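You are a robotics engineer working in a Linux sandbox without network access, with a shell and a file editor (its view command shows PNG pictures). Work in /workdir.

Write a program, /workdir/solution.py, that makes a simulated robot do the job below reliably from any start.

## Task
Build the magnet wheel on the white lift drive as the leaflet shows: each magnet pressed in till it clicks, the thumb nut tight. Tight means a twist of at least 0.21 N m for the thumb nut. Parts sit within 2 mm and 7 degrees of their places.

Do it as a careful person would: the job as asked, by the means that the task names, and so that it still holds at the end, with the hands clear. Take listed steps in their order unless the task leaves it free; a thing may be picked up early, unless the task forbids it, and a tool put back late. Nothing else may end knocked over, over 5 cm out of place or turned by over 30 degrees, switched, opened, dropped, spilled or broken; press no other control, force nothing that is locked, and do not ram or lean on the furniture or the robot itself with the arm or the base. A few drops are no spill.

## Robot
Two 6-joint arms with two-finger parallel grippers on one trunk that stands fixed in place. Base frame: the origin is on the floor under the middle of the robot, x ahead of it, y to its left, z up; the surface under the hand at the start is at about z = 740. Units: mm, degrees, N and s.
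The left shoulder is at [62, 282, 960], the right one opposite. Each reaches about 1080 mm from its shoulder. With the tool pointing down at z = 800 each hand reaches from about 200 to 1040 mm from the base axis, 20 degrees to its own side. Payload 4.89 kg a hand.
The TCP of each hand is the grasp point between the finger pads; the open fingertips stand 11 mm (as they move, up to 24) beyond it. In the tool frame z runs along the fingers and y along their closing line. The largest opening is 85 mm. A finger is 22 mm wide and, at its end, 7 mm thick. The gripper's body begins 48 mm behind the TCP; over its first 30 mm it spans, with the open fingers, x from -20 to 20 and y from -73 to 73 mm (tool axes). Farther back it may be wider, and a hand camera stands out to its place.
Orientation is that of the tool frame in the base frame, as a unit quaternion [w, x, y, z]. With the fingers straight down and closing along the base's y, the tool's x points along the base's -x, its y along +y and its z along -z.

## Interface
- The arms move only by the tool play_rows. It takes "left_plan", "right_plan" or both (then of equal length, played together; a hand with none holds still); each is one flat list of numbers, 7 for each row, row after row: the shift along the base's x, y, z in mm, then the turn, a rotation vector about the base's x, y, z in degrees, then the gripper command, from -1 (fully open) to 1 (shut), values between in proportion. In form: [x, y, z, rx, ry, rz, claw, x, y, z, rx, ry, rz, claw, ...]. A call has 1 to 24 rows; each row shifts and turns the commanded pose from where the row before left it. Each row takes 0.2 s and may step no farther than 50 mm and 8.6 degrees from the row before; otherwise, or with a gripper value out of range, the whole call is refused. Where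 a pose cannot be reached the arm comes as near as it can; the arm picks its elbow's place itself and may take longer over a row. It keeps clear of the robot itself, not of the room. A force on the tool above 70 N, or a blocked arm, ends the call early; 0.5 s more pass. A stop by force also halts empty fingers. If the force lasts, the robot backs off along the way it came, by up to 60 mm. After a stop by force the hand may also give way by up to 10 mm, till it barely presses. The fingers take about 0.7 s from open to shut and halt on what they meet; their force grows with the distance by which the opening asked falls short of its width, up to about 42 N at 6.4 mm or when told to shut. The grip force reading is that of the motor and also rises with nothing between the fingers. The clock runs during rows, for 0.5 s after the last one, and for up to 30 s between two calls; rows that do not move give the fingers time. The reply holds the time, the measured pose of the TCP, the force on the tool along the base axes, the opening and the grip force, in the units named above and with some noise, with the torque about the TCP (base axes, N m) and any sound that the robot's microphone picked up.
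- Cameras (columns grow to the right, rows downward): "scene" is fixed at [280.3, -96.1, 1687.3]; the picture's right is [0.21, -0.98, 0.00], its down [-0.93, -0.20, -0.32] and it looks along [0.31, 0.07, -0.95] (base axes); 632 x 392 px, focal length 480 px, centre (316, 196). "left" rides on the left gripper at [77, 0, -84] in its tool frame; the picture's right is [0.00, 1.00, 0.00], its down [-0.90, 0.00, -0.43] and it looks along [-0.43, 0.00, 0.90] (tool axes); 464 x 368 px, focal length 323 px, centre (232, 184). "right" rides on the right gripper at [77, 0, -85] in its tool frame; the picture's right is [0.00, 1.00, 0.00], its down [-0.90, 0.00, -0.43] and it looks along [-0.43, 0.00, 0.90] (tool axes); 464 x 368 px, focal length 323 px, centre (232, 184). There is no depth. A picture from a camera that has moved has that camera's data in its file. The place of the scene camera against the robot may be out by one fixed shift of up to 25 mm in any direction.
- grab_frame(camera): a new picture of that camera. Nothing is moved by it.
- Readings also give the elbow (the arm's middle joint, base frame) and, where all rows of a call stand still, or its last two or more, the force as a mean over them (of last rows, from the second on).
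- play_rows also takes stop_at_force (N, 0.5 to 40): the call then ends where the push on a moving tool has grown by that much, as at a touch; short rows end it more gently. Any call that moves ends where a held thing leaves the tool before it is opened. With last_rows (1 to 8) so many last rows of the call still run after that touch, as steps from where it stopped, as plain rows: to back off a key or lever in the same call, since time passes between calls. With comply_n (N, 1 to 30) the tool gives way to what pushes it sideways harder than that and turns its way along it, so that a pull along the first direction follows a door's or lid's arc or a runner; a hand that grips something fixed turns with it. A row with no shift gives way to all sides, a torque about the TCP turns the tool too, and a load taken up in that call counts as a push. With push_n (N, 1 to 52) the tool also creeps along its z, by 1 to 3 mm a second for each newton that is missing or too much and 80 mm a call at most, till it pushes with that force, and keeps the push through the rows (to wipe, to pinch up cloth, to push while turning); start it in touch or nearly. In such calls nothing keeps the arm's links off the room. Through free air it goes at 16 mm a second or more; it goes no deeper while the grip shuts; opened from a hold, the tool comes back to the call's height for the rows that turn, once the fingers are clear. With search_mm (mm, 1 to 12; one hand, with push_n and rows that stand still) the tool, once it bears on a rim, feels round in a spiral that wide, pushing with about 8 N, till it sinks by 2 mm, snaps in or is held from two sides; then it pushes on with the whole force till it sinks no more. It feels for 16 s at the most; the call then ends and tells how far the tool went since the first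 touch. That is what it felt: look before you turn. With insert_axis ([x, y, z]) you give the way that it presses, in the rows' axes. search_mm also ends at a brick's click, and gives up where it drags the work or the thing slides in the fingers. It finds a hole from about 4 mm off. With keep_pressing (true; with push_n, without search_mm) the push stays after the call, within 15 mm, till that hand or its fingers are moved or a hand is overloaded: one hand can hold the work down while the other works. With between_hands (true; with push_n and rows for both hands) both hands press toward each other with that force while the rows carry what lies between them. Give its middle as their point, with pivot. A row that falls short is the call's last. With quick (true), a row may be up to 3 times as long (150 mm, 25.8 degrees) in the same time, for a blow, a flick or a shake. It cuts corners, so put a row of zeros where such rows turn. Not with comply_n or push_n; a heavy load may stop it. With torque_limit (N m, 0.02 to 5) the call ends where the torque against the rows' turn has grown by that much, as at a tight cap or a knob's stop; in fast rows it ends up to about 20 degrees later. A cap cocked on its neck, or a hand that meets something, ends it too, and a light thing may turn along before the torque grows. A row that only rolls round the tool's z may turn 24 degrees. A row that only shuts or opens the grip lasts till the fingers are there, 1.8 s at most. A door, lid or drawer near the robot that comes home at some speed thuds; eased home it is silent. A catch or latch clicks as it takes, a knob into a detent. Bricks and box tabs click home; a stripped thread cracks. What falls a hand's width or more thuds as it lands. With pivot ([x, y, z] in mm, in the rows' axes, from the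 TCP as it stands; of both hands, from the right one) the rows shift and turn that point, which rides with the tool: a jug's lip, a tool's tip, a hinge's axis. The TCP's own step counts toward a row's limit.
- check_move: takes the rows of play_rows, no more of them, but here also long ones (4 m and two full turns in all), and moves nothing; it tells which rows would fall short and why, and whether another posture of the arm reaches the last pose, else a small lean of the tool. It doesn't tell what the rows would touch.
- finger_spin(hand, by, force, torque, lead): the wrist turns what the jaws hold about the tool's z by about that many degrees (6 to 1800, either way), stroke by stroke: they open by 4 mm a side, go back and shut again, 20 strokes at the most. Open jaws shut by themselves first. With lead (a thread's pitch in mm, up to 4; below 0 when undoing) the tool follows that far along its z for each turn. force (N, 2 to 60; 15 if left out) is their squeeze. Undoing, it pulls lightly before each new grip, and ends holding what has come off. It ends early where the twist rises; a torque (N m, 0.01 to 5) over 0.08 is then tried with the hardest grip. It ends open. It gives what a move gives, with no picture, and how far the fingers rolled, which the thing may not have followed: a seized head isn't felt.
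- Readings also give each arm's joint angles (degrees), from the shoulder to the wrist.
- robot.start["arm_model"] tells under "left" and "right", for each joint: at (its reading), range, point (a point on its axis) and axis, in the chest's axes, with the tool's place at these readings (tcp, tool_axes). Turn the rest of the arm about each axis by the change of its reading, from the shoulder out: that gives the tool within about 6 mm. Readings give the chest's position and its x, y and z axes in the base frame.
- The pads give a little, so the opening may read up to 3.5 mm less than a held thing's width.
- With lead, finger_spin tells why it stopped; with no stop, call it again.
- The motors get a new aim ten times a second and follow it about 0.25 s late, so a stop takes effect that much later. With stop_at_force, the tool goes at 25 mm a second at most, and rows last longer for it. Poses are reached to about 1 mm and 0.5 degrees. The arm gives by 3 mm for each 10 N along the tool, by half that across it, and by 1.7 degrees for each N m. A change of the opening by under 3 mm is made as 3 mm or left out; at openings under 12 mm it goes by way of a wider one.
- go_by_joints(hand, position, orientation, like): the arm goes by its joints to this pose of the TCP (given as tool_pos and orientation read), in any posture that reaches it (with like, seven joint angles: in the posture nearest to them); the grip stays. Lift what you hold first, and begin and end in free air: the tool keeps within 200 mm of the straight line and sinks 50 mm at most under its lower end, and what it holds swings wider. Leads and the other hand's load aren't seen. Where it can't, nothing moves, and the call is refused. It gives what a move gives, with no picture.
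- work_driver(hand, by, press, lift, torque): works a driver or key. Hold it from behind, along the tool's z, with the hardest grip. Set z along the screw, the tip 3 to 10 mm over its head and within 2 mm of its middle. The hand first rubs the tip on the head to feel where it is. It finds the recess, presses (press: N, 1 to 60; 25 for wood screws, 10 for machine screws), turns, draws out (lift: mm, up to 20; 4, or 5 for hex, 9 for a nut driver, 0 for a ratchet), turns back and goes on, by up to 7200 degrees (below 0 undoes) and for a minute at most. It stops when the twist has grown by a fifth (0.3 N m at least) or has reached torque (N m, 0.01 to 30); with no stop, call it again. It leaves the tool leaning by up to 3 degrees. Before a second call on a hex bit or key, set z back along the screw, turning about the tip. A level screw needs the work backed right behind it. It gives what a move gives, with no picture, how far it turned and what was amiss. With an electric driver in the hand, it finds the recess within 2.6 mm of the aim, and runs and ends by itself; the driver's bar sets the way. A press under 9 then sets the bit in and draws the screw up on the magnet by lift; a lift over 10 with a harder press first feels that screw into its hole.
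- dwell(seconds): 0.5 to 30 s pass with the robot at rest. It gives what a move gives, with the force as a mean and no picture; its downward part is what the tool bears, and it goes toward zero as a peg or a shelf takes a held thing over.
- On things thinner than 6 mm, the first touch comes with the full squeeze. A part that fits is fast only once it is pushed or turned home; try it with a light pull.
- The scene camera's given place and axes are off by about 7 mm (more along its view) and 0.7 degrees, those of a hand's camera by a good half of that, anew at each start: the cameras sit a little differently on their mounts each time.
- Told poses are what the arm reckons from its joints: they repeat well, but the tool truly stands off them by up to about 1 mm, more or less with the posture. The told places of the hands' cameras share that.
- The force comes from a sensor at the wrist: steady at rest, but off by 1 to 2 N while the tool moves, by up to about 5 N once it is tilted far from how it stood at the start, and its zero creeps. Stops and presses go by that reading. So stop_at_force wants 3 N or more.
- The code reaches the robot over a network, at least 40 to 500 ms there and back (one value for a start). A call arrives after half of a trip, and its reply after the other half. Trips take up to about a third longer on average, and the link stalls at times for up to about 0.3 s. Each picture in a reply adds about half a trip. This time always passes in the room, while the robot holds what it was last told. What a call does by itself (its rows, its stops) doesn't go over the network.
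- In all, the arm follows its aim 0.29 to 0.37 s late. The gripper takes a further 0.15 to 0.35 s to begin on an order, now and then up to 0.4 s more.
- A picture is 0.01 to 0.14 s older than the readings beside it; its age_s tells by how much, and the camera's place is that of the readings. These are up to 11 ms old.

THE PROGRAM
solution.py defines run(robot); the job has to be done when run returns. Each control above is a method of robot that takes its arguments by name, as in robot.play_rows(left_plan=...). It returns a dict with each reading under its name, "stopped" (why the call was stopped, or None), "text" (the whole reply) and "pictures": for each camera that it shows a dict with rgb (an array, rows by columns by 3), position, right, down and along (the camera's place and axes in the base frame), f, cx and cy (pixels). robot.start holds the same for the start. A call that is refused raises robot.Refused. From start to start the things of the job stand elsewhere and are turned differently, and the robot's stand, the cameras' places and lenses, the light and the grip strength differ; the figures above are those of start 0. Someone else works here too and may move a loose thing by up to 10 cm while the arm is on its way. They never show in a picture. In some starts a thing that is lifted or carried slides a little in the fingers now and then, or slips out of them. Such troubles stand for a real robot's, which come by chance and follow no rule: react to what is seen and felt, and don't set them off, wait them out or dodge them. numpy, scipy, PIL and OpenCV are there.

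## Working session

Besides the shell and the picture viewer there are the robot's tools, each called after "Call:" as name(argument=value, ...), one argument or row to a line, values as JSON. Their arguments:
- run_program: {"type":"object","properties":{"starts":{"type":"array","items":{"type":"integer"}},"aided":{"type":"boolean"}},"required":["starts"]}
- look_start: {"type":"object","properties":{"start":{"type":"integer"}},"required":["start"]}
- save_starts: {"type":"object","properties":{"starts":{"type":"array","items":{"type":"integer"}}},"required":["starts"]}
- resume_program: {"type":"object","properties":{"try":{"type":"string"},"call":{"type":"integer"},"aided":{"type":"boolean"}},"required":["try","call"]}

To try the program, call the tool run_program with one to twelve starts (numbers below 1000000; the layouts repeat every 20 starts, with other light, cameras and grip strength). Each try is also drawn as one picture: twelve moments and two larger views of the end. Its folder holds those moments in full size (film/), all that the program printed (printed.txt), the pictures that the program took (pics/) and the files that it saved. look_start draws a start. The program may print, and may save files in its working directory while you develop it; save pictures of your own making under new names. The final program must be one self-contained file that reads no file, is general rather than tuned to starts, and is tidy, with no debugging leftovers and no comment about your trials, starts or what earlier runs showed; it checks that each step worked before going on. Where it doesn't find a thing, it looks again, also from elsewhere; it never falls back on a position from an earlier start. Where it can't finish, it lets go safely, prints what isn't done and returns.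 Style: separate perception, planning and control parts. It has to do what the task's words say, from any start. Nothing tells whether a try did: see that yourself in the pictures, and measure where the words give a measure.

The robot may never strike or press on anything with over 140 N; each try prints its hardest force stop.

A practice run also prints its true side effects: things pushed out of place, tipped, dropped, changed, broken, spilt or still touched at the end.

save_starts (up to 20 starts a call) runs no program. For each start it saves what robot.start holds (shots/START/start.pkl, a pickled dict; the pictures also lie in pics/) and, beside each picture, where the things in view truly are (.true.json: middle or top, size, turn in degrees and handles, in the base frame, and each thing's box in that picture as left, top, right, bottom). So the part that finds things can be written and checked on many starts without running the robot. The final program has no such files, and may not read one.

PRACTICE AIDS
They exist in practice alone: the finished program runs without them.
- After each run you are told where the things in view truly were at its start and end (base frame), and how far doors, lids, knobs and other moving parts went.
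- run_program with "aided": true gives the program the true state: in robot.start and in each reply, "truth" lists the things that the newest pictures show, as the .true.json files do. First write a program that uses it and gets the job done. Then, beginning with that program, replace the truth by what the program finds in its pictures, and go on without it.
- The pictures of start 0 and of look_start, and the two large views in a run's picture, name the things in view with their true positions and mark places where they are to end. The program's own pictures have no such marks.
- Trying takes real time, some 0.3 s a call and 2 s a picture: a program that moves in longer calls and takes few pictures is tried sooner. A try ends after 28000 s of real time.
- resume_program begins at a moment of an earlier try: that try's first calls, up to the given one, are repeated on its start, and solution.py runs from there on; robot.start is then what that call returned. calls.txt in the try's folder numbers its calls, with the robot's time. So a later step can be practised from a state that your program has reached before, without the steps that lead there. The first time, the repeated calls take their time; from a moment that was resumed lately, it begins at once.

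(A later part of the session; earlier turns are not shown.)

```bash
cd /workdir; cat src/a_*.py
```

```text
"""Builds the magnet wheel on the lift drive: hub, six arms, six magnets, clamp disc, thumb nut.

The file has four parts: geometry (poses and the shapes of the kit), perception (finding and
measuring those shapes in hand-camera pictures), control (moving one hand) and planning (the
leaflet's steps, each with its check). Units are mm, degrees and N, in the robot's base frame.
"""
import copy
import math
import re
from dataclasses import dataclass, replace
from functools import partial
from typing import Callable

import cv2
import numpy as np
from scipy.spatial.transform import Rotation


# ======================================================================================
# Geometry
# ======================================================================================

def rotation(vector):
    """The matrix of a rotation vector given in degrees."""
    return cv2.Rodrigues(np.radians(np.asarray(vector, float)))[0]


def rotation_vector(matrix):
    return Rotation.from_matrix(matrix).as_rotvec(degrees=True)


def wrap(angle, period=360.0):
    """The equivalent of an angle that is nearest to zero."""
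    return (angle + period / 2) % period - period / 2


def up(height):
    return np.array([0.0, 0.0, height])


class Pose:
    """A rigid placement: rotation R and position p."""

    def __init__(self, R=np.eye(3), p=(0, 0, 0)):
        self.R = np.array(R, float)
        self.p = np.array(p, float)

    @staticmethod
    def level(p, yaw=0.0):
        return Pose(rotation(up(yaw)), p)

    def __matmul__(self, other):
        return Pose(self.R @ other.R, self.R @ other.p + self.p)

    def inverse(self):
        return Pose(self.R.T, -self.R.T @ self.p)

    def apply(self, points):
        return np.asarray(points, float) @ self.R.T + self.p

    def shifted(self, shift):
        return Pose(self.R, self.p + shift)

    def turned(self, angle):
        """This pose turned about its own z axis."""
        return self @ Pose.level((0, 0, 0), angle)

    def at_height(self, z):
        return Pose(self.R, (self.p[0], self.p[1], z))

    def nudged(self, step):
        """This pose shifted by step[:3] and turned by step[3:], both in its own axes."""
        return self @ Pose(rotation(step[3:6]), step[:3])

    @property
    def yaw(self):
        """The heading of the y axis less a quarter turn: 0 for a hand in its home turn."""
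        return math.degrees(math.atan2(-self.R[0, 1], self.R[1, 1]))

    @property
    def tilt(self):
        return math.degrees(math.acos(min(1.0, abs(self.R[2, 2]))))


def gap(a, b):
    """The level distance between two poses."""
    return float(np.linalg.norm((a.p - b.p)[:2]))


FINGERS_DOWN = Pose(np.diag([-1.0, 1.0, -1.0]))
FINGER_WIDTH = 22.0


def hand_pose(p, yaw=0.0):
    return Pose.level(p, yaw) @ FINGERS_DOWN


def fingertip_reach(opening):
    """How far the fingertips stand beyond the TCP at an opening."""
    return float(np.interp(opening, (0, 14, 30, 42, 50, 65, 85), (23.5, 23.7, 23.0, 21.7, 20.5, 17.3, 10.4)))


# An outline is an array with one row for each sample of a top edge: its place (3), its direction
# (3, with the material on the left) and the height of the wall under it.

def line(start, end, wall, z=0.0, spacing=1.4, margin=1.0):
    start, end = np.array([*start, z]), np.array([*end, z])
    length = np.linalg.norm(end - start)
    direction = (end - start) / length
    along = np.linspace(margin, length - margin, max(2, round((length - 2 * margin) / spacing)))
    return np.array([[*(start + s * direction), *direction, wall] for s in along])


def path(corners, wall, **options):
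    return np.vstack([line(a, b, wall, **options) for a, b in zip(corners, corners[1:])])


def arc(radius, wall, z=0.0, start=0.0, end=360.0, count=36):
    """Counter-clockwise it bounds a disc, clockwise a hole."""
    a = np.radians(start + (end - start) * (np.arange(count) + 0.5) / count)
    way, ones = np.sign(end - start), np.ones(count)
    return np.column_stack([radius * np.cos(a), radius * np.sin(a), z * ones,
                            -way * np.sin(a), way * np.cos(a), 0 * ones, wall * ones])


def hole(radius, wall, **options):
    return arc(radius, wall, start=360.0, end=0.0, **options)


def placed(outline, pose):
    return np.column_stack([pose.apply(outline[:, :3]), outline[:, 3:6] @ pose.R.T, outline[:, 6]])


def repeated(outline, count):
    return np.vstack([placed(outline, Pose.level((0, 0, 0), 360 / count * k)) for k in range(count)])


def green(hue, saturation, value):
    return (hue > 85) & (hue < 170) & (saturation > 0.3)


def orange(hue, saturation, value):
    return (hue > 10) & (hue < 38) & (saturation > 0.5)


def red(hue, saturation, value):
    return ((hue < 12) | (hue > 335)) & (saturation > 0.42)


def colourless(hue, saturation, value):
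    return (saturation < 0.36) | (value < 0.15)


@dataclass(frozen=True, eq=False)
class Shape:
    """A part as it lies. Its frame has the origin on the top face and z up."""
    name: str
    outline: np.ndarray
    face: np.ndarray            # points of the top face ...
    colour: Callable            # ... and the test that their colour passes
    height: float
    period: float               # it looks the same after this turn; 0 if it is round
    width: float = 0.0          # between the fingers
    bite: float = 0.0           # how far under the top face the fingertips go
    grip_x: float = 0.0         # where along its x axis it is held
    shiny: bool = False         # known by being colourless among colours, whatever the glare
    mark: np.ndarray = None     # an edge that tells its top from its underside

    def middle(self, pose):
        return pose.shifted(pose.R @ self.face.mean(axis=0))


TABLE_Z = 740.0
TRAY_FLOOR = 4.0                # above the table

# The drive's origin is on the spindle, level with the top of the black ring.
RING_HEIGHT = 33.7              # above the table
PLATE_Z, FLANGE_Z, HEX_Z, STUD_Z = -3.7, -3.2, 11.0, 31.1
THREAD_PITCH = 1.25
SOCKET_DEPTH = 6.0
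SOCKET_RADIUS = 68.0            # from the spindle to the middle of a magnet

RING = Shape("lift drive", np.vstack([arc(72.85, 3.7, count=120), hole(62.9, 3.7, count=120)]),
             arc(68, 0)[:, :3], colourless, RING_HEIGHT, 0)
SPINDLE = np.vstack([arc(12.0, 0.5, z=FLANGE_Z), arc(3.0, 0.0, z=STUD_Z, count=24)])
HOUSING = path([(85.5, -97.5), (85.5, 85.5), (-85.5, 85.5), (-85.5, -97.5), (85.5, -97.5)], 30,
               z=PLATE_Z, spacing=5, margin=14)

HUB = Shape("wheel hub",
            repeated(np.vstack([path([(25, -13.5), (25, -3.37), (15.15, -5.83), (15.15, 5.83),
                                      (25, 3.37), (25, 13.5)], 12),
                                line((6.07, 3.5), (6.07, -3.5), 15)]), 6),
            np.vstack([arc(11, 0, count=12), arc(22, 0, count=6)])[:, :3],
            orange, 15.0, 60, width=50.0, bite=10.0)

# An arm's origin is the middle of its socket; the dovetail points along -x.
SOCKET = hole(6.5, SOCKET_DEPTH, count=30)
ARM = Shape("wheel arm",
            np.vstack([path([(-7.8, 7), (-42.6, 7), (-42.6, 3.3), (-52.73, 5.78), (-52.73, -5.78),
                             (-42.6, -3.3), (-42.6, -7), (-7.8, -7)], 12),
                       arc(10.47, 12, start=-132, end=132), SOCKET]),
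            np.vstack([line((-52, 0), (-8, 0), 0, spacing=4), arc(8.5, 0, count=6)])[:, :3],
            green, 12.0, 360, width=14.0, bite=9.0, grip_x=-27.5, mark=SOCKET)

CORE = arc(4.33, 0, count=24)
MAGNET = Shape("pot magnet", arc(6.45, 14.5, z=-0.5, count=48),
               np.vstack([arc(1.5, 0, count=4), arc(4, 0, count=10)])[:, :3], colourless, 15.0, 0,
               width=13.0, bite=7.0, shiny=True, mark=CORE)

# Between the pads, with the camera on its -x side, a magnet shows its core, its far rim and its foot.
HELD_MAGNET = replace(MAGNET, shiny=False, outline=np.vstack([
    CORE, arc(6.25, 0, z=-0.3, start=-50, end=50, count=10),
    arc(6.3, 0, z=-14.5, start=130, end=230, count=10)]))

DISC = Shape("clamp disc", np.vstack([arc(21.85, 10, count=72), hole(4.28, 10, count=24)]),
             arc(13, 0, count=12)[:, :3], colourless, 10.0, 0, width=43.0, bite=7.0)

NUT = Shape("thumb nut",
            repeated(np.vstack([path([(14.9, -1.9), (13.8, 0), (14.9, 1.9)], 14, margin=0.7),
                                arc(15.0, 14, start=9, end=21, count=3),
                                arc(5.25, 0, end=30, count=2), arc(4.0, 14, start=30, end=0, count=2)]), 12),
            arc(10, 0, count=12)[:, :3], red, 14.0, 30, width=29.5, bite=10.0)

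# Arms and magnets as they may lie after a fall. A lying magnet's origin is on its axis.
HALF_ARM = np.vstack([path([(-7.8, 7), (-42.6, 7), (-42.6, 3.3), (-52.73, 5.78)], 0),
                      arc(10.47, 0, start=10, end=132, count=16)])

ARM_ON_SIDE = Shape("wheel arm",
                    placed(np.vstack([HALF_ARM, placed(HALF_ARM, Pose(p=up(-12)))]),
                           Pose(rotation((0, -4.7, 0)), (21.6, 0, -5.3)) @ Pose(rotation((90, 0, 0)), (0, -6, 0))),
                    line((-30, 0), (28, 0), 0, spacing=4)[:, :3], green, 15.7, 360, width=12.0, bite=10.0)

LYING_MAGNET = Shape("pot magnet",
                     np.vstack([repeated(line((-7.3, -6.3), (7.3, -6.3), 0, spacing=1), 2),
                                repeated(placed(arc(6.2, 0, z=7.1, start=110, end=250, count=10),
                                                Pose(rotation((0, 90, 0)))), 2)]),
                     arc(4, 0, z=3.0, count=10)[:, :3], colourless, 6.5, 180, width=13.0, bite=5.0, shiny=True)

UPSIDE_DOWN = {shape: replace(shape, mark=None) for shape in (ARM, MAGNET)}
ON_SIDE = {ARM: ARM_ON_SIDE, MAGNET: LYING_MAGNET}
```

```bash
cd /workdir; cat src/b_*.py
```

```text
# ======================================================================================
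# Perception
# ======================================================================================

def told_pose(picture):
    axes = np.column_stack([picture["right"], picture["down"], picture["along"]])
    return Pose(Rotation.from_matrix(axes).as_matrix(), picture["position"])


class View:
    """A hand camera's picture, with the camera's pose and the hand that is in its way."""

    def __init__(self, picture, tool, opening, mount):
        self.rgb = np.ascontiguousarray(picture["rgb"])
        self.smooth = cv2.GaussianBlur(self.rgb.astype(np.float32), (0, 0), 0.6)
        self.camera = tool @ mount
        self.focal = picture["f"]
        self.centre = np.array([picture["cx"], picture["cy"]]) - 0.5
        self.tool = tool
        self.opening = opening
        self.load = None            # the corners of a box round what the hand holds, in its axes

    def past(self, shape, grip):
        """This view for looking past a part that the hand holds."""
        view = copy.copy(self)
        corners = grip.apply(np.vstack([shape.outline[:, :3], shape.outline[:, :3] - up(shape.height)]))
        view.load = corners.min(axis=0) - 1.5, corners.max(axis=0) + 1.5
        return view

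    def without_glare(self):
        """This view with its steps in brightness toned down against those in colour."""
        view = copy.copy(self)
        view.smooth = self.smooth - 0.8 * self.smooth.mean(axis=2, keepdims=True)
        return view

    def pixels(self, points):
        """Where points given in the camera's axes show."""
        return points[..., :2] / np.maximum(points[..., 2:], 1.0) * self.focal + self.centre

    def project(self, points):
        return self.pixels(self.camera.inverse().apply(points))

    def on_plane(self, pixels, z):
        """The points at height z that show at these pixels."""
        flat = (np.asarray(pixels, float) - self.centre) / self.focal
        rays = np.column_stack([flat, np.ones(len(flat))]) @ self.camera.R.T
        return self.camera.p + rays * (z - self.camera.p[2]) / np.minimum(rays[:, 2:], -0.3)

    def in_frame(self, pixels, margin=0.0):
        rows, columns = self.rgb.shape[:2]
        return np.all((pixels >= margin) & (pixels <= np.array([columns, rows]) - 1 - margin), axis=-1)

    def hidden(self, points):
        """Which points the hand hides: their lines of sight cross a pad, a finger, a knuckle or its load."""
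        half, tip = self.opening / 2, fingertip_reach(self.opening)
        finger = np.array((((-12, half - 0.8, tip - 39), (12, half + 8.5, tip + 1)),
                           ((-9, half + 6, tip - 45), (9, half + 16, tip - 5)),
                           ((-21, half - 1.5, tip - 80), (21, half + 45, tip - 36))))
        boxes = [*finger, *(finger * (1, -1, 1))] + ([self.load] if self.load else [])
        to_tool = self.tool.inverse()
        eye = to_tool.apply(self.camera.p)
        rays = to_tool.apply(points) - eye + 1e-9
        hidden = np.zeros(len(points), bool)
        for low, high in boxes:
            a, b = (low - eye) / rays, (high - eye) / rays
            hidden |= np.minimum(a, b).max(axis=1) < np.minimum(np.maximum(a, b).min(axis=1), 1.0)
        return hidden

    def sample(self, image, pixels, interpolation=cv2.INTER_LINEAR):
        return cv2.remap(image, pixels.astype(np.float32), None, interpolation)

    def colours(self, points):
        """The colours of those points that are in sight."""
        pixels = self.project(points)
        return self.sample(self.smooth, pixels[None])[0, self.in_frame(pixels) & ~self.hidden(points)]

    def share(self, points, colour):
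        """The share of the points in sight that have a colour; NaN if too few are in sight."""
        colours = self.colours(points)
        return float(has_colour(colours[None], colour).mean()) if len(colours) > 0.4 * len(points) else math.nan


def has_colour(image, colour):
    return colour(*cv2.split(cv2.cvtColor(image.astype(np.float32) / 255, cv2.COLOR_RGB2HSV)))


def find_edges(view, camera, outline, reach):
    """Looks across each sample of a placed outline for the picture's edge, up to reach pixels off.

    Gives the edge points, their normals, which samples should show and which were found. An edge
    whose wall shows as a thin strip is left out, since the strip's two borders would be confused.
    """
    to_camera = camera.inverse()
    points = to_camera.apply(outline[:, :3])
    pixels = view.pixels(points)
    along = view.pixels(points + 0.1 * outline[:, 3:6] @ to_camera.R.T) - pixels
    outward = np.column_stack([-along[:, 1], along[:, 0]]) / (np.linalg.norm(along, axis=1)[:, None] + 1e-9)
    foot = view.pixels(points - outline[:, 6:] * to_camera.R[:, 2])
    strip = np.sum((foot - pixels) * outward, axis=1)
    due = ((strip < 0.3) | (strip > reach + 2)) & view.in_frame(pixels, reach + 2)
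    due &= ~view.hidden(outline[:, :3])

    steps = np.arange(-reach - 1, reach + 1.01, 0.5)
    profile = view.sample(view.smooth, pixels[:, None] + steps[:, None] * outward[:, None], cv2.INTER_CUBIC)
    slope = np.linalg.norm(profile[:, 2:] - profile[:, :-2], axis=2)
    before, middle, after = slope[:, :-2], slope[:, 1:-1], slope[:, 2:]
    steps = steps[2:-2]
    merit = middle * np.exp(-0.5 * (steps / reach) ** 2) * ((middle >= before) & (middle >= after))
    best = np.arange(len(outline)), merit.argmax(axis=1)
    curvature = np.minimum(before[best] - 2 * middle[best] + after[best], -1e-6)
    offset = steps[best[1]] + np.clip(0.25 * (before[best] - after[best]) / curvature, -0.5, 0.5)
    return pixels + offset[:, None] * outward, outward, due, due & (merit[best] > 5.0)


def fit_edges(views, outline, model, spread, reaches):
    """Adjusts a model's parameters till the outline lies on the pictures' edges.

    model(x, view) gives the poses of the camera and of the outline; spread tells how far each
    parameter may be from zero. Gives the parameters and the share of the outline that is matched.
    """
    spread = np.array(spread, float)
    x = np.zeros(len(spread))
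    free = np.flatnonzero(spread)
    for reach in reaches:
        sightings = []
        for view in views:
            camera, pose = model(x, view)
            sightings.append(find_edges(view, camera, placed(outline, pose), reach))

        def misses(values):
            parts = []
            for view, (edge, outward, _, found) in zip(views, sightings):
                camera, pose = model(values, view)
                pixels = view.pixels((camera.inverse() @ pose).apply(outline[found, :3]))
                parts.append(np.sum((pixels - edge[found]) * outward[found], axis=1))
            return np.concatenate(parts)

        miss = misses(x)
        if len(miss) < 8:
            return x, 0.0
        slopes = np.column_stack([(misses(x + 0.01 * np.eye(len(x))[k]) - miss) / 0.01 for k in free])
        step, scale = np.zeros(len(free)), max(0.3, reach / 4 - 0.2)
        for _ in range(8):
            weight = 1 / (scale ** 2 + (miss + slopes @ step) ** 2) / 4
            normal = slopes.T @ (weight[:, None] * slopes) + np.diag(spread[free] ** -2)
            step = np.linalg.solve(normal, -slopes.T @ (weight * miss) - x[free] / spread[free] ** 2)
        x[free] += step
    due = sum(int(sighting[2].sum()) for sighting in sightings)
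    matched = np.sum(np.abs(miss + slopes @ step) < 0.75)
    return x, float(matched / max(due, 0.25 * len(outline) * len(views)))


@dataclass
class Sighting:
    pose: Pose
    support: float              # the share of the outline that the picture bears out


def refine(views, shape, guess, rise=0.0, lean=0.0, reaches=(4, 3, 2, 2)):
    """Fits a shape's pose near a guess; its height may change by about rise, its tilt by lean."""
    views = [view.without_glare() if shape.shiny else view for view in views]
    lean = 0.0 if shape.shiny else lean
    spread = (3, 3, rise, lean, lean, 8 if shape.period else 0)
    x, support = fit_edges(views, shape.outline, lambda x, view: (view.camera, guess.nudged(x)), spread, reaches)
    return Sighting(guess.nudged(x), support)


def candidates(view, shape, z, near=None, radius=30.0, limit=24):
    """Rough level poses at height z where a shape's edges and colour show, the best first."""
    size = float(np.abs(shape.outline[:, :2]).max()) * 1.05
    if near is None:
        rows, columns = view.rgb.shape[:2]
        corners = view.on_plane([(0, 0), (columns, 0), (0, rows), (columns, rows)], z)[:, :2]
        low, high = corners.min(axis=0), corners.max(axis=0)
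    else:
        low, high = near[:2] - radius - size, near[:2] + radius + size
    step = max(0.5, 1.15 * (view.camera.p[2] - z) / view.focal)
    xs, ys = np.meshgrid(np.arange(low[0], high[0], step), np.arange(low[1], high[1], step))
    pixels = view.project(np.dstack([xs, ys, np.full_like(xs, z)]))
    flat = view.sample(view.smooth, pixels)
    seen = view.in_frame(pixels, 3)
    tone = cv2.GaussianBlur(np.sqrt(flat), (0, 0), 0.8)
    gx, gy = np.gradient(tone, axis=1), np.gradient(tone, axis=0)
    strength = np.sum(gx * gx + gy * gy, axis=2) + 0.04
    layers = [np.sum(gx * gx - gy * gy, axis=2) / strength, np.sum(2 * gx * gy, axis=2) / strength,
              has_colour(flat, shape.colour)]
    layers = [(layer * seen).astype(np.float32) for layer in layers]

    half = math.ceil(1.2 * size / step) + 1

    def mean_over(layer, points, weights):
        kernel = np.zeros((2 * half + 1, 2 * half + 1), np.float32)
        cells = np.rint(points[:, :2] / step).astype(int) + half
        np.add.at(kernel, (cells[:, 1], cells[:, 0]), weights / len(points))
        return cv2.filter2D(layer, -1, kernel, borderType=cv2.BORDER_CONSTANT)

    best, best_yaw = np.zeros(xs.shape), np.zeros(xs.shape)
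    for yaw in np.arange(0, shape.period or 1, 5.0):
        turn = Pose.level((0, 0, 0), yaw)
        outline = placed(shape.outline, turn)
        doubled = 2 * np.arctan2(outline[:, 3], -outline[:, 4])
        edges = mean_over(layers[0], outline, np.cos(doubled)) + mean_over(layers[1], outline, np.sin(doubled))
        score = edges * np.clip(mean_over(layers[2], turn.apply(shape.face), 1.0) / 0.7, 0, 1)
        best_yaw[score > best] = yaw
        best = np.maximum(best, score)
    if near is not None:
        best[np.hypot(xs - near[0], ys - near[1]) > radius] = 0
    poses = []
    while len(poses) < limit and best.max() > 0.3:
        peak = np.unravel_index(best.argmax(), best.shape)
        poses.append(Pose.level((xs[peak], ys[peak], z), best_yaw[peak]))
        best[np.hypot(xs - xs[peak], ys - ys[peak]) < 5] = 0
    return poses


def colours_agree(view, shape, pose):
    """Whether a part's face has its colour and, for a shiny one, what is round it is coloured or lighter."""
    face = pose.apply(shape.face)
    if not view.share(face, shape.colour) >= 0.7:
        return False
    if not shape.shiny:
        return True
    lighter = 1.15 * np.median(view.colours(face).max(axis=1)) / 255
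    ring = arc(np.linalg.norm(shape.outline[:, :2], axis=1).max() + 4, 0)[:, :3]
    return not view.share(pose.apply(ring), lambda *hsv: colourless(*hsv) & (hsv[2] < lighter)) > 0.4


def detect(views, shape, z, rise=0.0, lean=0.0, enough=0.7, guesses=(), **search):
    """The parts of a shape that all views show with their top at about height z, the clearest first."""
    guesses = [*guesses, *candidates(views[0], shape, z, **search)]
    if shape is LYING_MAGNET:       # the streak of light along it is easily taken for an edge
        guesses = [guess @ Pose(p=(0, aside, 0)) for guess in guesses for aside in (0, -3, 3)]
    fits = [refine(views, shape, guess, rise, lean) for guess in guesses]
    found = []
    for fit in sorted(fits, key=lambda fit: -fit.support):
        new = all(gap(shape.middle(fit.pose), shape.middle(other.pose)) > 12 for other in found)
        if new and fit.support >= enough and all(colours_agree(view, shape, fit.pose) for view in views):
            found.append(fit)
    return found


def shows_mark(view, shape, pose):
    _, support = fit_edges([view], shape.mark, lambda x, view: (view.camera, pose.shifted((*x, 0))), (0.5, 0.5), (2, 2))
    note('  mark', shape.name, round(support, 2)) #DEV
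    return support > 0.6


def identify(views, shape, point):
    """How a part lies that rests near a point: its shape as it lies and its pose; or None."""
    fits = [(lie, fit) for lie in (shape, ON_SIDE.get(shape)) if lie
            for fit in detect(views, lie, point[2] + lie.height, rise=3, lean=6, enough=0.47, near=point, radius=35)]
    note('  ID', [(lie is shape, ps(f.pose), round(f.support, 2)) for lie, f in fits]) #DEV
    if not fits:
        return None
    lie, fit = max(fits, key=lambda entry: entry[1].support)
    if lie in UPSIDE_DOWN and not any([shows_mark(view, lie, fit.pose) for view in views]):
        lie = UPSIDE_DOWN[lie]
    return lie, fit.pose


def measure(view, shape, place, heights=(0,), turns=(0,)):
    """Fits a part that should be at a place, but may stand higher, lower or turned by one of these."""
    fits = [refine([view], shape, place.shifted(up(height)).turned(turn), rise=2, lean=3)
            for height in heights for turn in turns]
    return max(fits, key=lambda fit: fit.support)


def measure_held(view, shape, grip):
    """Fits the pose, in the hand's axes, of the part that it holds.

    One picture says little about a shift along its line of sight, so the plainest account that
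    fits is taken: the part sits as it was taken, it has sagged under its weight, or it has shifted.
    """
    outline = (HELD_MAGNET if shape is MAGNET else shape).outline
    pinch = Pose(p=up(grip.apply((shape.grip_x, 0, 0))[2] + 3))

    def fit(start, spread):
        def pose(x):
            return pinch.nudged(start + x) @ pinch.inverse() @ grip

        x, support = fit_edges([view], outline, lambda x, view: (view.camera, view.tool @ pose(x)),
                               spread, (4, 3, 2, 2))
        return start + x, Sighting(pose(x), support)

    _, best = fit(np.zeros(6), (1.5, 1.5, 0.2, 0, 0, 1.5))
    change, sagged = max((fit(np.array([0, 0, sag, 0, pitch, 0]), (0, 1.5, 2, 0, 3, 1.5))
                          for sag in (0, 2.5, 5) for pitch in (0, -5, 5)), key=lambda result: result[1].support)
    if (abs(change[2]) > 1.1 or abs(change[4]) > 1.8) and sagged.support > best.support - 0.03:
        best = sagged
    _, shifted = fit(change, (3, 1.5, 2, 1, 3, 1.5))
    return shifted if shifted.support > best.support + 0.15 else best


def clutter(view, centre, radius):
    """The share of a round patch of the table whose colour is unlike the rest."""
    points = centre + np.vstack([arc(r, 0, count=round(1.5 * r))[:, :3] for r in np.arange(2, radius, 4)])
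    colours = view.colours(points)
    if len(colours) < len(points) / 2:
        return 1.0
    tints = colours / (colours.sum(axis=1, keepdims=True) + 1)
    return float(np.mean(np.abs(tints - np.median(tints, axis=0)).max(axis=1) > 0.06))


def find_ring(view, near=None):
    """The drive's ring as a camera sees it whose place may be off by a centimetre; or None."""
    fits = [fit for z in TABLE_Z + RING_HEIGHT + np.arange(-15, 16, 3)
            for fit in detect([view], RING, z, rise=5, enough=0.45, near=near, radius=120, limit=1)]
    return max(fits, key=lambda fit: fit.support, default=None)


def calibrate(views, rings, ring_z):
    """From views of the drive at several turns: how the camera sits on the hand, and where the spindle is.

    The ring's height is taken as known; it ties the camera to the fingertips.
    """
    equations = np.vstack([np.column_stack([view.tool.R, -np.eye(3)[:, :2]]) for view in views])
    rough = np.linalg.lstsq(equations, np.concatenate([up(ring_z) - ring.p for ring in rings]), rcond=None)[0]
    mount = (views[0].tool.inverse() @ views[0].camera).shifted(rough[:3])
    spindle = Pose(p=(*rough[3:], ring_z))
    x, support = fit_edges(views, np.vstack([RING.outline, SPINDLE]),
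                           lambda x, view: (view.tool @ mount.nudged(x), spindle.shifted((x[6], x[7], 0))),
                           (5, 5, 5, 0.6, 0.6, 0.6, 5, 5), (6, 4, 3, 2, 2))
    return mount.nudged(x), Sighting(spindle.shifted((x[6], x[7], 0)), support)


def drive_heading(views, spindle):
    """The drive's turn, from the edges of its housing. The flats of the hex are square to its x."""
    def fit(yaw, reaches):
        x, support = fit_edges(views, HOUSING,
                               lambda x, view: (view.camera, Pose.level(spindle.p, yaw + x[0])), (5,), reaches)
        return Sighting(Pose.level(spindle.p, yaw + x[0]), support)

    rough = max((fit(yaw, (4,)) for yaw in range(0, 360, 3)), key=lambda sighting: sighting.support)
    return fit(rough.pose.yaw, (4, 3, 2))
```

```bash
cd /workdir; cat src/c_control.py; cat src/dev.py src/x9.py src/x8.py; cat w/off.py
```

```text
# ======================================================================================
# Control
# ======================================================================================

class Hand:
    """One arm with its gripper and camera. Rows are steps, so it keeps count of the pose asked for."""

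    ROW_MM, ROW_DEGREES, ROWS = 40.0, 8.2, 24
    WRIST_RANGE = 170.0

    def __init__(self, robot, side):
        self.robot, self.side = robot, side
        self.sign = 1 if side == "left" else -1     # of y on its own side
        self.reading = robot.start
        self.aim = self.pose
        self.claw = -1.0
        self.clicked = False
        self.told_mount = self.pose.inverse() @ told_pose(robot.start["pictures"][side])
        self.mount = self.told_mount        # the camera's pose on the hand, till it is calibrated
        model = robot.start["arm_model"][side]
        self.base = np.array(model["point"][0][:2])
        sideways = np.array(model["axis"][1][:2])
        self.side_offset = float((np.array(model["tcp"][:2]) - self.base) @ sideways)

    @property
    def pose(self):
        w, x, y, z = self.reading[self.side + "_orientation"]
        return Pose(Rotation.from_quat((x, y, z, w)).as_matrix(), self.reading[self.side + "_tool_pos"])

    @property
    def opening(self):
        return self.reading[self.side + "_gripper_width"]

    @property
    def force(self):
        return np.array(self.reading[self.side + "_wrist_force"])

    def heading(self, pose):
        """Where the arm points when the hand is at a pose."""
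        dx, dy = pose.p[:2] - self.base
        return math.degrees(math.atan2(dy, dx) - math.asin(self.side_offset / math.hypot(dx, dy)))

    def wrist(self, pose):
        """How far the wrist is turned from the middle of its range at a pose."""
        return wrap(pose.yaw - self.heading(pose))

    def can_turn_to(self, pose):
        return abs(self.wrist(pose)) < self.WRIST_RANGE

    def look(self):
        """A picture from the hand at rest. Its axes tell the hand's turn more finely than the readings do."""
        picture = self.robot.grab_frame(camera=self.side)["pictures"][self.side]
        tool = Pose(told_pose(picture).R @ self.told_mount.R.T, self.pose.p)
        return View(picture, tool, self.opening, self.mount)

    def play(self, steps, **options):
        """Plays steps (shift and turn) with the grip as it is set. Tells whether all of them ran."""
        for first in range(0, len(steps), self.ROWS):
            chunk = steps[first:first + self.ROWS]
            plan = [float(value) for step in chunk for value in (*step, self.claw)]
            self.reading = self.robot.play_rows(**{self.side + "_plan": plan}, **options)
            self.clicked |= bool(re.search(r"heard:.*(snap|click)", self.reading["text"]))
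            for step in chunk:
                self.aim = Pose(rotation(step[3:]) @ self.aim.R, self.aim.p + step[:3])
            self.take_stock()
            if self.reading["stopped"]:
                self.aim = self.aim.at_height(self.pose.p[2])
                return False
        return True

    def take_stock(self):
        """Keeps the count of the asked pose true to the pose that is read."""
        pose = self.pose
        shift, turn = pose.p - self.aim.p, rotation_vector(pose.R @ self.aim.R.T)
        shift *= np.where(np.abs(shift) > 1.5, 1.0, 0.25)
        turn *= np.where(np.abs(turn) > 1.0, 1.0, 0.25)
        self.aim = Pose(rotation(turn) @ self.aim.R, self.aim.p + shift)

    def steps_to(self, start, end, row_mm):
        """Steps along the straight line, with the wrist going round the way that its range allows."""
        swing = self.wrist(end) - self.wrist(start) + self.heading(end) - self.heading(start)
        rest = rotation_vector(rotation(up(-swing)) @ end.R @ start.R.T)
        count = max(1, math.ceil(np.linalg.norm(end.p - start.p) / row_mm),
                    math.ceil((abs(swing) + np.linalg.norm(rest)) / self.ROW_DEGREES))
        turns = [rotation(up(swing * k / count)) @ rotation(rest * k / count) for k in range(count + 1)]
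        return [np.array([*(end.p - start.p) / count, *rotation_vector(b @ a.T)]) for a, b in zip(turns, turns[1:])]

    def go(self, *poses, row_mm=ROW_MM, rest=0, **options):
        """Goes through poses, then stands still for some rows. Tells whether it got there unstopped."""
        steps = []
        for start, end in zip((self.aim, *poses), poses):
            steps += self.steps_to(start, end, row_mm)
        return self.play(steps + [np.zeros(6)] * rest, **options)

    def travel(self, end, height, rest=1):
        """Goes to a pose by way of a height."""
        here = self.aim
        height = max(height, min(here.p[2], end.p[2]))
        over = (here.at_height(max(height, here.p[2])), end.at_height(max(height, end.p[2])))
        poses = over[0 if here.p[2] < height - 2 else 1:2 if end.p[2] < height - 2 else 1]
        return self.go(*poses, end, rest=rest)

    def lower(self, z, force, row_mm=2.0):
        """Goes straight down to a height or till it is pushed back. Tells whether it touched."""
        return not self.go(self.aim.at_height(z), row_mm=row_mm, stop_at_force=force)

    def line_up(self, goal):
        """Goes to a pose and corrects the level miss, as far as the motors' 1 mm steps allow."""
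        self.go(goal.shifted(up(3)), goal, rest=1)
        for _ in range(3):
            miss = (goal.p - self.pose.p) * (1, 1, 0)
            if np.abs(miss).max() < 0.6:
                break
            self.go(self.aim.shifted(np.sign(miss) * (np.abs(miss) >= 0.6) * np.maximum(np.abs(miss), 0.9)), rest=1)

    def ask_opening(self, width):
        """Sets the opening that the next rows will ask for."""
        self.claw = float(np.clip(1 - 2 * width / 85, -1, 1))

    def set_opening(self, width):
        self.ask_opening(width)
        self.play([np.zeros(6)] * 2)

    def rise(self, height, rest=0):
        self.go(self.aim.at_height(self.pose.p[2] + height), rest=rest)

    def screw(self, angle, pitch, torque):
        """Turns what is between the fingers, stroke by stroke. Tells whether it met that torque."""
        self.reading = self.robot.finger_spin(hand=self.side, by=angle, force=15, torque=torque,
                                              lead=math.copysign(pitch, angle))
        self.aim = self.pose
        self.ask_opening(self.opening)
        return "torque asked" in self.reading["text"]




# ---------------------------------------------------------------- dev harness
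import pickle as _pickle
np.set_printoptions(precision=2, suppress=True, linewidth=220)
def ps(p): return f'({p.p[0]:.2f},{p.p[1]:.2f},{p.p[2]:.2f}|{p.yaw:.2f} t{p.tilt:.1f})'
class _Spy:
    def __init__(s, robot):
        s._r = robot; s.start = robot.start; s.Refused = robot.Refused; s.n = 0; s.truth = robot.start.get('truth')
        s._log = open('log.txt', 'w')
    def __getattr__(s, name):
        f = getattr(s._r, name)
        def call(**k):
            rep = f(**k); s.n += 1
            if rep.get('truth'): s.truth = rep['truth']
            h = k.get('hand') or k.get('camera') or ('left' if 'left_plan' in k else 'right')
            s.rep = rep
            if name == 'grab_frame': print(f'#{s.n} grab {h}', file=s._log, flush=True)
            if name in ('grab_frame', 'check_move'): return rep
            o = {a: b for a, b in k.items() if not a.endswith('_plan') and a not in ('hand', 'camera')}
            n = len(k.get(h + '_plan', ())) // 7
            w, x, y, z = rep[h + '_orientation']; R = Rotation.from_quat((x, y, z, w)).as_matrix()
            extra = [t for t in rep['text'].split('\n') if not t.startswith(('left_', 'right_', 'chest', 'time_s', 'left joints', 'right joints', 'pictures', 'truth'))]
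            print(f"#{s.n} {rep['time_s']} {name[:4]} {h[0]} n{n} {o or ''} {rep[h+'_tool_pos']} y{Pose(R).yaw:.1f} t{Pose(R).tilt:.1f} F{rep[h+'_wrist_force']} M{rep[h+'_moment']} w{rep[h+'_gripper_width']} g{rep[h+'_gripper_force']} {' | '.join(extra).replace('the force on the tool changed by as much as was asked; the commanded pose now lies on the row' + chr(39) + 's line, as far along as the tool got', 'TOUCH')}", file=s._log, flush=True)
            return rep
        return call
_look = Hand.look
def _spy_look(self):
    v = _look(self)
    _pickle.dump((self.robot.rep['pictures'][self.side], v.tool.R, v.tool.p, v.opening, self.mount.R, self.mount.p, self.robot.rep.get('truth')), open(f'v{self.robot.n:04d}.pkl', 'wb'))
    return v
Hand.look = _spy_look
_SPY = []
def note(*a):
    print(*a, file=_SPY[0]._log, flush=True)
_run = run
def run(robot):
    _SPY.append(_Spy(robot))
    _run(_SPY[0])


# ---- experiment: let parts fall while they are carried
import random as _random
_take_aim = Handler.take_aim
_COUNT = {}; _WHEN = {}
def _dropping(self, locate):
    hand, place, shape = self.hand, self.place, self.shape
    if not _WHEN:
        _random.seed(int(hand.robot.start['pictures']['scene']['rgb'].sum()))
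        _WHEN.update(_PLAN())
    _COUNT[shape] = _COUNT.get(shape, 0) + 1
    if _WHEN.get(shape) == _COUNT[shape]:
        end = (locate() @ self.grip.inverse()).at_height(place.carry)
        top = hand.aim.at_height(place.carry)
        steps = (hand.steps_to(hand.aim, top, 40) + hand.steps_to(top, end, 40))[:21] + [np.zeros(6)] * 3
        k = _random.randrange(1, len(steps) - 3)
        claw = 1 - 2 * (shape.width + 12) / 85
        plan = [float(v) for i, s in enumerate(steps) for v in (*s, 1.0 if i < k else claw)]
        hand.reading = hand.robot.play_rows(**{hand.side + '_plan': plan}); hand.aim = hand.pose
        hand.set_opening(0)
        hand.look()
        note('FELL', shape.name, f'{k}/{len(steps)-3}', [(t['centre'], t['tilt']) for t in (hand.robot.truth or []) if t['name'] == shape.name and t['tilt'] > 3])
    return _take_aim(self, locate)
Handler.take_aim = _dropping
def _PLAN(): return {ARM: _random.randint(1, 6), MAGNET: _random.randint(1, 6), _random.choice((HUB, DISC, NUT)): 1}


# ---- experiment: tip parts over, then let the program right them
def _exp(robot):
    b = Builder(robot); pl, h = b.place, b.handler
    pl.use(pl.left)
    def true(shape): note('TRUE', [(t['centre'], t['yaw'], t['tilt']) for t in robot.truth if t['name'] == shape.name and t['centre'][0] < 470])
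    for y in (-30, -10, 10, 30):
        note('TEXT', pl.examine(MAGNET, pl.drive.apply((y, -86, PLATE_Z))))
    for shape in (ARM, MAGNET):
        for _ in range(3):
            try: h.fetch(shape, Pose.level((400, 0, 0), 0)); break
            except Setback: pl.loose[shape].clear()
        spot = h.put_down()
        for k in range(5):
            found = pl.examine(shape, spot); true(shape)
            if not found or k == 4: break
            h.tip_over(*found, spot)
    b.stand_clear()
_run = _exp
import sys,pickle,glob,time,json
exec(open('/workdir/src/a_geometry.py').read()+open('/workdir/src/b_perception.py').read())
from PIL import Image
np.set_printoptions(precision=2,suppress=True,linewidth=200)
def toolpose(l,h):
    q=l[h+'_orientation']; return Pose(Rotation.from_quat([*q[1:],q[0]]).as_matrix(),l[h+'_tool_pos'])
def oldview(f,h,mount=Pose()):
    p,l,_=pickle.load(open(f,'rb')); return View(p,toolpose(l,h),l[h+'_gripper_width'],mount)
def draw(v,items,sc=2,crop=None):
    im=cv2.resize(v.rgb,None,fx=sc,fy=sc,interpolation=cv2.INTER_CUBIC)
    for o,pose in items:
        o=placed(o,pose); e,n,due,found=find_edges(v,v.camera,o,2); uv=v.project(o[:,:3])
        good=found&(np.linalg.norm(e-uv,axis=1)<.75)
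        for u,d,g in zip((uv+.5)*sc-.5,due,good):
            cv2.circle(im,(int(u[0]*16),int(u[1]*16)),12,(255,0,255) if g else (255,255,0) if d else (0,200,255),-1,cv2.LINE_AA,4)
    if crop: im=im[crop[1]*sc:crop[3]*sc,crop[0]*sc:crop[2]*sc]
    return im
def save(ims,cols,f='/workdir/w/m1.png'):
    ims=list(ims)
    H=max(i.shape[0] for i in ims);W=max(i.shape[1] for i in ims)
    ims=[np.pad(i,((0,H-i.shape[0]),(0,W-i.shape[1]),(0,0))) for i in ims]
    while len(ims)%cols: ims.append(ims[0]*0)
    Image.fromarray(np.vstack([np.hstack(ims[i:i+cols]) for i in range(0,len(ims),cols)])).save(f)
def ps(p): return f'({p.p[0]:.2f},{p.p[1]:.2f},{p.p[2]:.2f}|{p.yaw:.2f} t{p.tilt:.1f})'
def view(run,n,st='*'):
    d=glob.glob(f'/workdir/runs/{run:03d}_start{st}')[0]
    p,R,t,o,mR,mp,truth=pickle.load(open(f'{d}/v{n:04d}.pkl','rb')); v=View(p,Pose(R,t),o,Pose(mR,mp) if run>12 else Pose(R,t).inverse()@told_pose(p)@Pose(mR,mp)); v.truth=truth; v.n=n; return v
def nums(run,st='*'): return sorted(int(f[-8:-4]) for f in glob.glob(f'/workdir/runs/{run:03d}_start{st}/v*.pkl'))
def lab(v,im=None):
    im=(v.rgb if im is None else im).copy(); cv2.putText(im,str(v.n),(3,16),0,0.55,(255,0,255),2); return im
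```

```bash
cd /workdir; sed -n 1,310p src/d_planning.py
```

```text
# ======================================================================================
# Planning: knowing where things are
# ======================================================================================

class Setback(Exception):
    """A try went wrong in a way that another try may mend."""


class Stuck(Exception):
    """The job can't be carried on."""


PARTS = (HUB, ARM, MAGNET, DISC, NUT)
HUB_TOP = FLANGE_Z + HUB.height
DISC_TOP = HUB_TOP + DISC.height
CARRY = 76.0                    # the TCP's height over the ring when it carries a part


def look_pose(hand, target, distance, yaw=0.0):
    """The hand's pose at which its camera looks at a point from a distance."""
    pose = hand_pose(target, yaw)
    return pose.shifted(-pose.R @ hand.mount.apply(up(distance)))


class Workplace:
    """What is known of the drive and the loose parts, and the looking that keeps it true.

    One hand works at a time, while the other stands aside.
    """

    # Points of the table to look at, with the hand's turn: first the part's own side, then all round.
    OUTLOOKS = ((630, 240, 0), (560, 300, 30), (700, 200, -30), (440, 130, 0), (630, -240, 0), (440, -130, 0),
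                (440, 400, 0), (680, 440, 0), (440, -400, 0), (620, 0, 60), (620, 0, -60))

    # The hand's turn, the camera's distance and its aim beside the spindle, for calibrating.
    ROUND_THE_DRIVE = ((0, 200, (0, 45, 0)), (100, 150, (0, 0, 0)), (50, 190, (0, 0, 0)),
                       (0, 140, (0, -25, 0)), (-100, 150, (0, 0, 0)), (-50, 210, (-40, 0, 0)))

    def __init__(self, robot):
        self.left, self.right = Hand(robot, "left"), Hand(robot, "right")
        self.hand = None
        self.ring_z = {}            # as each hand has felt it
        self.drive = None
        self.hub = Pose(p=up(HUB_TOP))      # in the drive's frame
        self.fitted = []            # shapes with their poses in the drive's frame
        self.loose = {shape: [] for shape in PARTS}     # how and where such parts were seen to lie
        self.doubted = set()        # shapes of which a part may have fallen over

    @property
    def table(self):
        return self.drive.p[2] - RING_HEIGHT

    @property
    def carry(self):
        return self.drive.p[2] + CARRY

    def over_spindle(self, height, yaw=0.0):
        return Pose.level(self.drive.p + up(height), yaw)

    def slot(self, index):
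        """The pose of the arm in one of the hub's slots."""
        return (self.drive @ self.hub).turned(60 * index) @ Pose(p=(SOCKET_RADIUS, 0, 0))

    def park(self, hand):
        hand.travel(hand_pose((520, 370 * hand.sign, TABLE_Z + 220)), TABLE_Z + 140, rest=0)

    def use(self, hand):
        if self.hand not in (hand, None):
            self.park(self.hand)
        self.hand = hand
        if hand not in self.ring_z:
            self.calibrate()
        self.drive = self.drive.at_height(self.ring_z[hand])
        return hand

    def use_hand_for(self, point):
        """Takes the hand on that side of the drive; near the middle, the one at work stays."""
        aside = point[1] - self.drive.p[1]
        return self.use(self.hand if abs(aside) < 100 else self.left if aside > 0 else self.right)

    def look_at(self, target, distance, yaw=0.0):
        self.hand.travel(look_pose(self.hand, target, distance, yaw), TABLE_Z + 120, rest=2)
        return self.hand.look()

    def look_twice(self, target, distance, yaw=0.0):
        """Two views of a place, far enough apart to tell heights."""
        self.use_hand_for(target).ask_opening(85)
        aside = Pose.level((0, 0, 0), yaw).apply((0, distance / 10, 0))
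        return [self.look_at(target - aside * way, distance, yaw + 15 * way) for way in (-1, 1)]

    # ---- the drive

    def sight_drive(self):
        """Where the ring is, from high up: first where it was last seen, then across the table."""
        places = [self.drive.p[:2]] if self.drive else []
        for x, y in places + [(640, 0), (540, 0), (640, 200), (640, -200), (480, 200), (480, -200)]:
            ring = find_ring(self.look_at((x, y, TABLE_Z), 330))
            if ring:
                return ring.pose.at_height(self.ring_z.get(self.hand, TABLE_Z + RING_HEIGHT))
        raise Stuck("the lift drive isn't to be seen")

    def feel_drive(self, spindle):
        """The spindle's pose with its height as the fingertips feel it on the drive's top; or None."""
        hand = self.hand
        hand.ask_opening(0)
        over = hand_pose(spindle.p + (-38, 0, fingertip_reach(0) + 5))
        hand.travel(over.at_height(spindle.p[2] + CARRY), spindle.p[2] + CARRY)
        clear = not hand.lower(over.p[2], 4, row_mm=5)
        touched = clear and hand.lower(over.p[2] - 18, 4, row_mm=1)
        height = hand.pose.p[2] - fingertip_reach(0) - PLATE_Z
        hand.go(hand.aim.at_height(spindle.p[2] + CARRY))
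        hand.ask_opening(85)
        return spindle.at_height(height) if touched else None

    def calibrate(self):
        """Ties the camera of the hand at work to its fingertips, by touching the drive and circling it."""
        hand = self.hand
        for _ in range(3):
            spindle = self.feel_drive(self.sight_drive())
            views, rings = [], []
            for yaw, distance, aside in self.ROUND_THE_DRIVE if spindle else ():
                hand.go(look_pose(hand, spindle.p + aside, distance, yaw), rest=2)
                view = hand.look()
                ring = find_ring(view, spindle.p)
                if ring and gap(ring.pose, spindle) < 20:
                    views.append(view)
                    rings.append(ring.pose)
            if len(views) >= 4:
                mount, fit = calibrate(views, rings, spindle.p[2])
                for view in views:
                    view.camera = view.tool @ mount
                note('CAL', hand.side, len(views), mount.p - hand.told_mount.p, rotation_vector(hand.told_mount.R.T @ mount.R), fit.support, ps(fit.pose), drive_heading(views, fit.pose).support) #DEV
                if fit.support > 0.7:
                    hand.mount, self.ring_z[hand] = mount, spindle.p[2]
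                    self.drive = drive_heading(views, fit.pose).pose
                    return
        raise Stuck("the lift drive couldn't be measured")

    def find_drive_again(self):
        """Measures the drive's place and turn anew, in case someone has moved it."""
        spindle = self.sight_drive()
        views = [self.look_at(spindle.p, 210, yaw) for yaw in (-40, 40)]
        fit = refine(views, RING, spindle, reaches=(8, 6, 4, 3, 2))
        if fit.support > 0.4 and gap(fit.pose, self.drive) > 3:
            self.drive = drive_heading(views, fit.pose).pose
            note('DRIVE MOVED', ps(self.drive)) #DEV

    def track_drive(self, view):
        """Follows small shifts of the drive. Tells whether it is still about where it was."""
        fit = refine([view], RING, self.drive, reaches=(6, 4, 3, 2))
        note('  ring', ps(self.drive.inverse() @ fit.pose), round(fit.support, 2)) #DEV
        if fit.support > 0.35:
            self.drive = fit.pose
        return fit.support > 0.35

    def track_hub(self, view):
        """Follows the hub, which has a few degrees of play on its hex."""
        fit = max((refine([view], HUB, (self.drive @ self.hub).turned(turn)) for turn in (0, -3, 3)),
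                  key=lambda fit: fit.support)
        note('  hub', ps(self.drive.inverse() @ fit.pose), round(fit.support, 2)) #DEV
        if fit.support > 0.5 and gap(fit.pose, self.drive) < 1.5:
            self.hub = self.drive.inverse() @ fit.pose

    # ---- loose parts

    def resting(self, shape, pose):
        """A measured pose made exact where the part plainly lies flat on the table, a tray or the drive."""
        height = pose.p[2] - shape.height - self.table
        floor = 0.0 if height < 1.5 else TRAY_FLOOR if height < 15 else RING_HEIGHT + PLATE_Z
        if pose.tilt > 4 or abs(height - floor) > 3:
            return pose
        return Pose.level(pose.p, pose.yaw).at_height(self.table + floor + shape.height)

    def take_note(self, shape, views, floor, within, **search):
        """Adds what views show on a floor to the loose parts, unless it is known or belongs to the wheel."""
        known = [shape.middle(self.drive @ pose) for kind, pose in self.fitted if kind is shape]
        known += [lie.middle(pose) for lie, pose in self.loose[shape]]
        for lie in (shape, ON_SIDE[shape]) if shape in self.doubted & ON_SIDE.keys() else (shape,):
            for fit in detect(views, lie, floor + lie.height, enough=0.7 if lie is shape else 0.45, **search):
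                middle = lie.middle(fit.pose)
                if within(gap(middle, self.drive)) and all(gap(middle, other) > 12 for other in known):
                    note('  survey', lie.name, lie is shape, ps(fit.pose), round(fit.support, 2)) #DEV
                    self.loose[shape].append((lie, self.resting(lie, fit.pose)))
                    known.append(middle)

    def survey(self, x, y, yaw):
        views = self.look_twice(np.array([x, y, self.table]), 300, yaw)
        for shape in PARTS:
            self.take_note(shape, views, self.table + TRAY_FLOOR / 2, lambda radius: radius > 85, rise=3, lean=4)

    def survey_drive(self, shape):
        """Looks for a part that lies loose on the drive or on the wheel."""
        views = self.look_twice(self.drive.p, 230)
        for floor in (PLATE_Z, 4, HUB_TOP):
            self.take_note(shape, views, self.drive.p[2] + floor, lambda radius: radius < 130,
                           rise=4, lean=8, near=self.drive.p, radius=120)

    def examine(self, shape, point):
        """Looks closely from three sides at a part that rests near a point: how and where it lies; or None."""
        self.use_hand_for(point).ask_opening(85)
        found = identify([self.look_at(point, 210, yaw) for yaw in (0, -50, 50)], shape, point)
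        return found and (found[0], self.resting(*found))

    def find(self, shape):
        """How and where a loose part of a shape lies."""
        side = 1 if shape is ARM else -1
        outlooks = list(self.OUTLOOKS)
        while self.loose[shape] or outlooks:
            if not self.loose[shape]:
                x, y, yaw = outlooks.pop(0)
                self.survey(x, y * side, yaw)
                continue
            lie, pose = found = self.loose[shape].pop(0)
            if shape in self.doubted:
                found = self.examine(shape, lie.middle(pose).at_height(pose.p[2] - lie.height).p)
            if found:
                return found
        raise (Stuck if shape in self.doubted else Setback)(f"no {shape.name} is to be found")

    def bare_spot(self):
        """A point of the table in front of the trays with nothing round it, or else the least."""
        spots = []
        for y in (20, 120, -80, 220, 320):
            spot = np.array([400, y * self.hand.sign, self.table])
            view = self.look_at(spot + (65, 0, 0), 260)         # the hand's load hides the picture's middle
            spots.append((clutter(view, spot, 50), spot))
            if spots[-1][0] < 0.01:
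                break
        return min(spots, key=lambda entry: entry[0])[1]


# ======================================================================================
# Planning: handling parts
# ======================================================================================

def grasp_pose(shape, part, turn):
    """The hand's pose that holds a part, turned against it by an angle."""
    return part @ hand_pose((shape.grip_x, 0, fingertip_reach(shape.width) - shape.bite), turn)


class Handler:
    """Picks parts up, carries them and sets them in."""

    # Offsets at which a part is offered to its place, a fresh look before each round.
    PECKS = (((0, 0), (0.55, 0), (-0.55, 0), (0, 0.55), (0, -0.55)),
             ((0, 0), (0.6, 0.6), (-0.6, -0.6), (-0.6, 0.6), (0.6, -0.6)),
             ((0, 0), (1.3, 0), (-1.3, 0), (0, 1.3), (0, -1.3)))
    LEAST_BITE = 3.5

    def __init__(self, workplace):
        self.place = workplace
        self.shape = None           # of the part in the hand
        self.grip = None            # its pose in the hand's axes

    @property
    def hand(self):
        return self.place.hand

    @property
    def part(self):
        return self.hand.pose @ self.grip

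    def turns(self, shape, part, seat):
        """The turns against a part with which the hand can take it, the best first."""
        if shape.period >= 180:
            return [turn for turn in (0, 180)
                    if all(self.hand.can_turn_to(pose.turned(turn)) for pose in (part, seat) if pose)][:1] * 3
        period = shape.period or 1
        best = wrap(part.yaw + 90, period) - part.yaw       # the fingers lie on the flats or notches
        return [best, best + 60, best - 60]

    def approach(self, shape, part, turn):
        """Goes over a part and measures it from there."""
        self.hand.travel(grasp_pose(shape, part, turn).shifted(up(40)), self.place.carry)
        leaning = 2.0 if part.tilt > 0.1 else 0.0
        fits = detect([self.hand.look()], shape, part.p[2], rise=leaning, lean=leaning,
                      enough=0.6 if shape in PARTS else 0.4,
                      guesses=[part], near=part.p, radius=6)
        note('  found', shape.name, [(ps(f.pose), round(f.support, 2)) for f in fits], 'for', ps(part)) #DEV
        if not fits or abs(wrap(fits[0].pose.yaw - part.yaw, shape.period or 1)) > 15:
            raise Setback(f"the {shape.name} isn't where it was")
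        fit = fits[0].pose
        return fit.turned(round((part.yaw - fit.yaw) / (shape.period or 1)) * (shape.period or 1))

    def pick(self, shape, part, seat=None):
        """Takes a part. Where the fingers come down on something, it tries them narrower and turned."""
        hand = self.place.use_hand_for(part.p)
        for turn, room in zip(self.turns(shape, part, seat), (14, 9, 5)):
            hand.ask_opening(shape.width + room)
            part = self.approach(shape, part, turn)
            grasp = grasp_pose(shape, part, turn)
            hand.go(grasp @ Pose(p=up(-shape.bite - 6)))
            if not hand.go(grasp, row_mm=4, stop_at_force=6):
                hand.rise(1.5)
            if hand.pose.p[2] - grasp.p[2] < shape.bite - self.LEAST_BITE:
                break
            hand.rise(30)
        else:
            raise Setback(f"the fingers find no room beside the {shape.name}")
        hand.set_opening(0)
        hand.clicked = False
        self.shape, self.grip = shape, hand.pose.inverse() @ part
        if not -3.5 < hand.opening - shape.width < 2.0:
            self.let_go()
            raise Setback(f"the fingers missed the {shape.name}")

    def fetch(self, shape, seat=None):
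        lie, part = self.place.find(shape)
        if lie is not shape:
            self.pick(lie, part)
```

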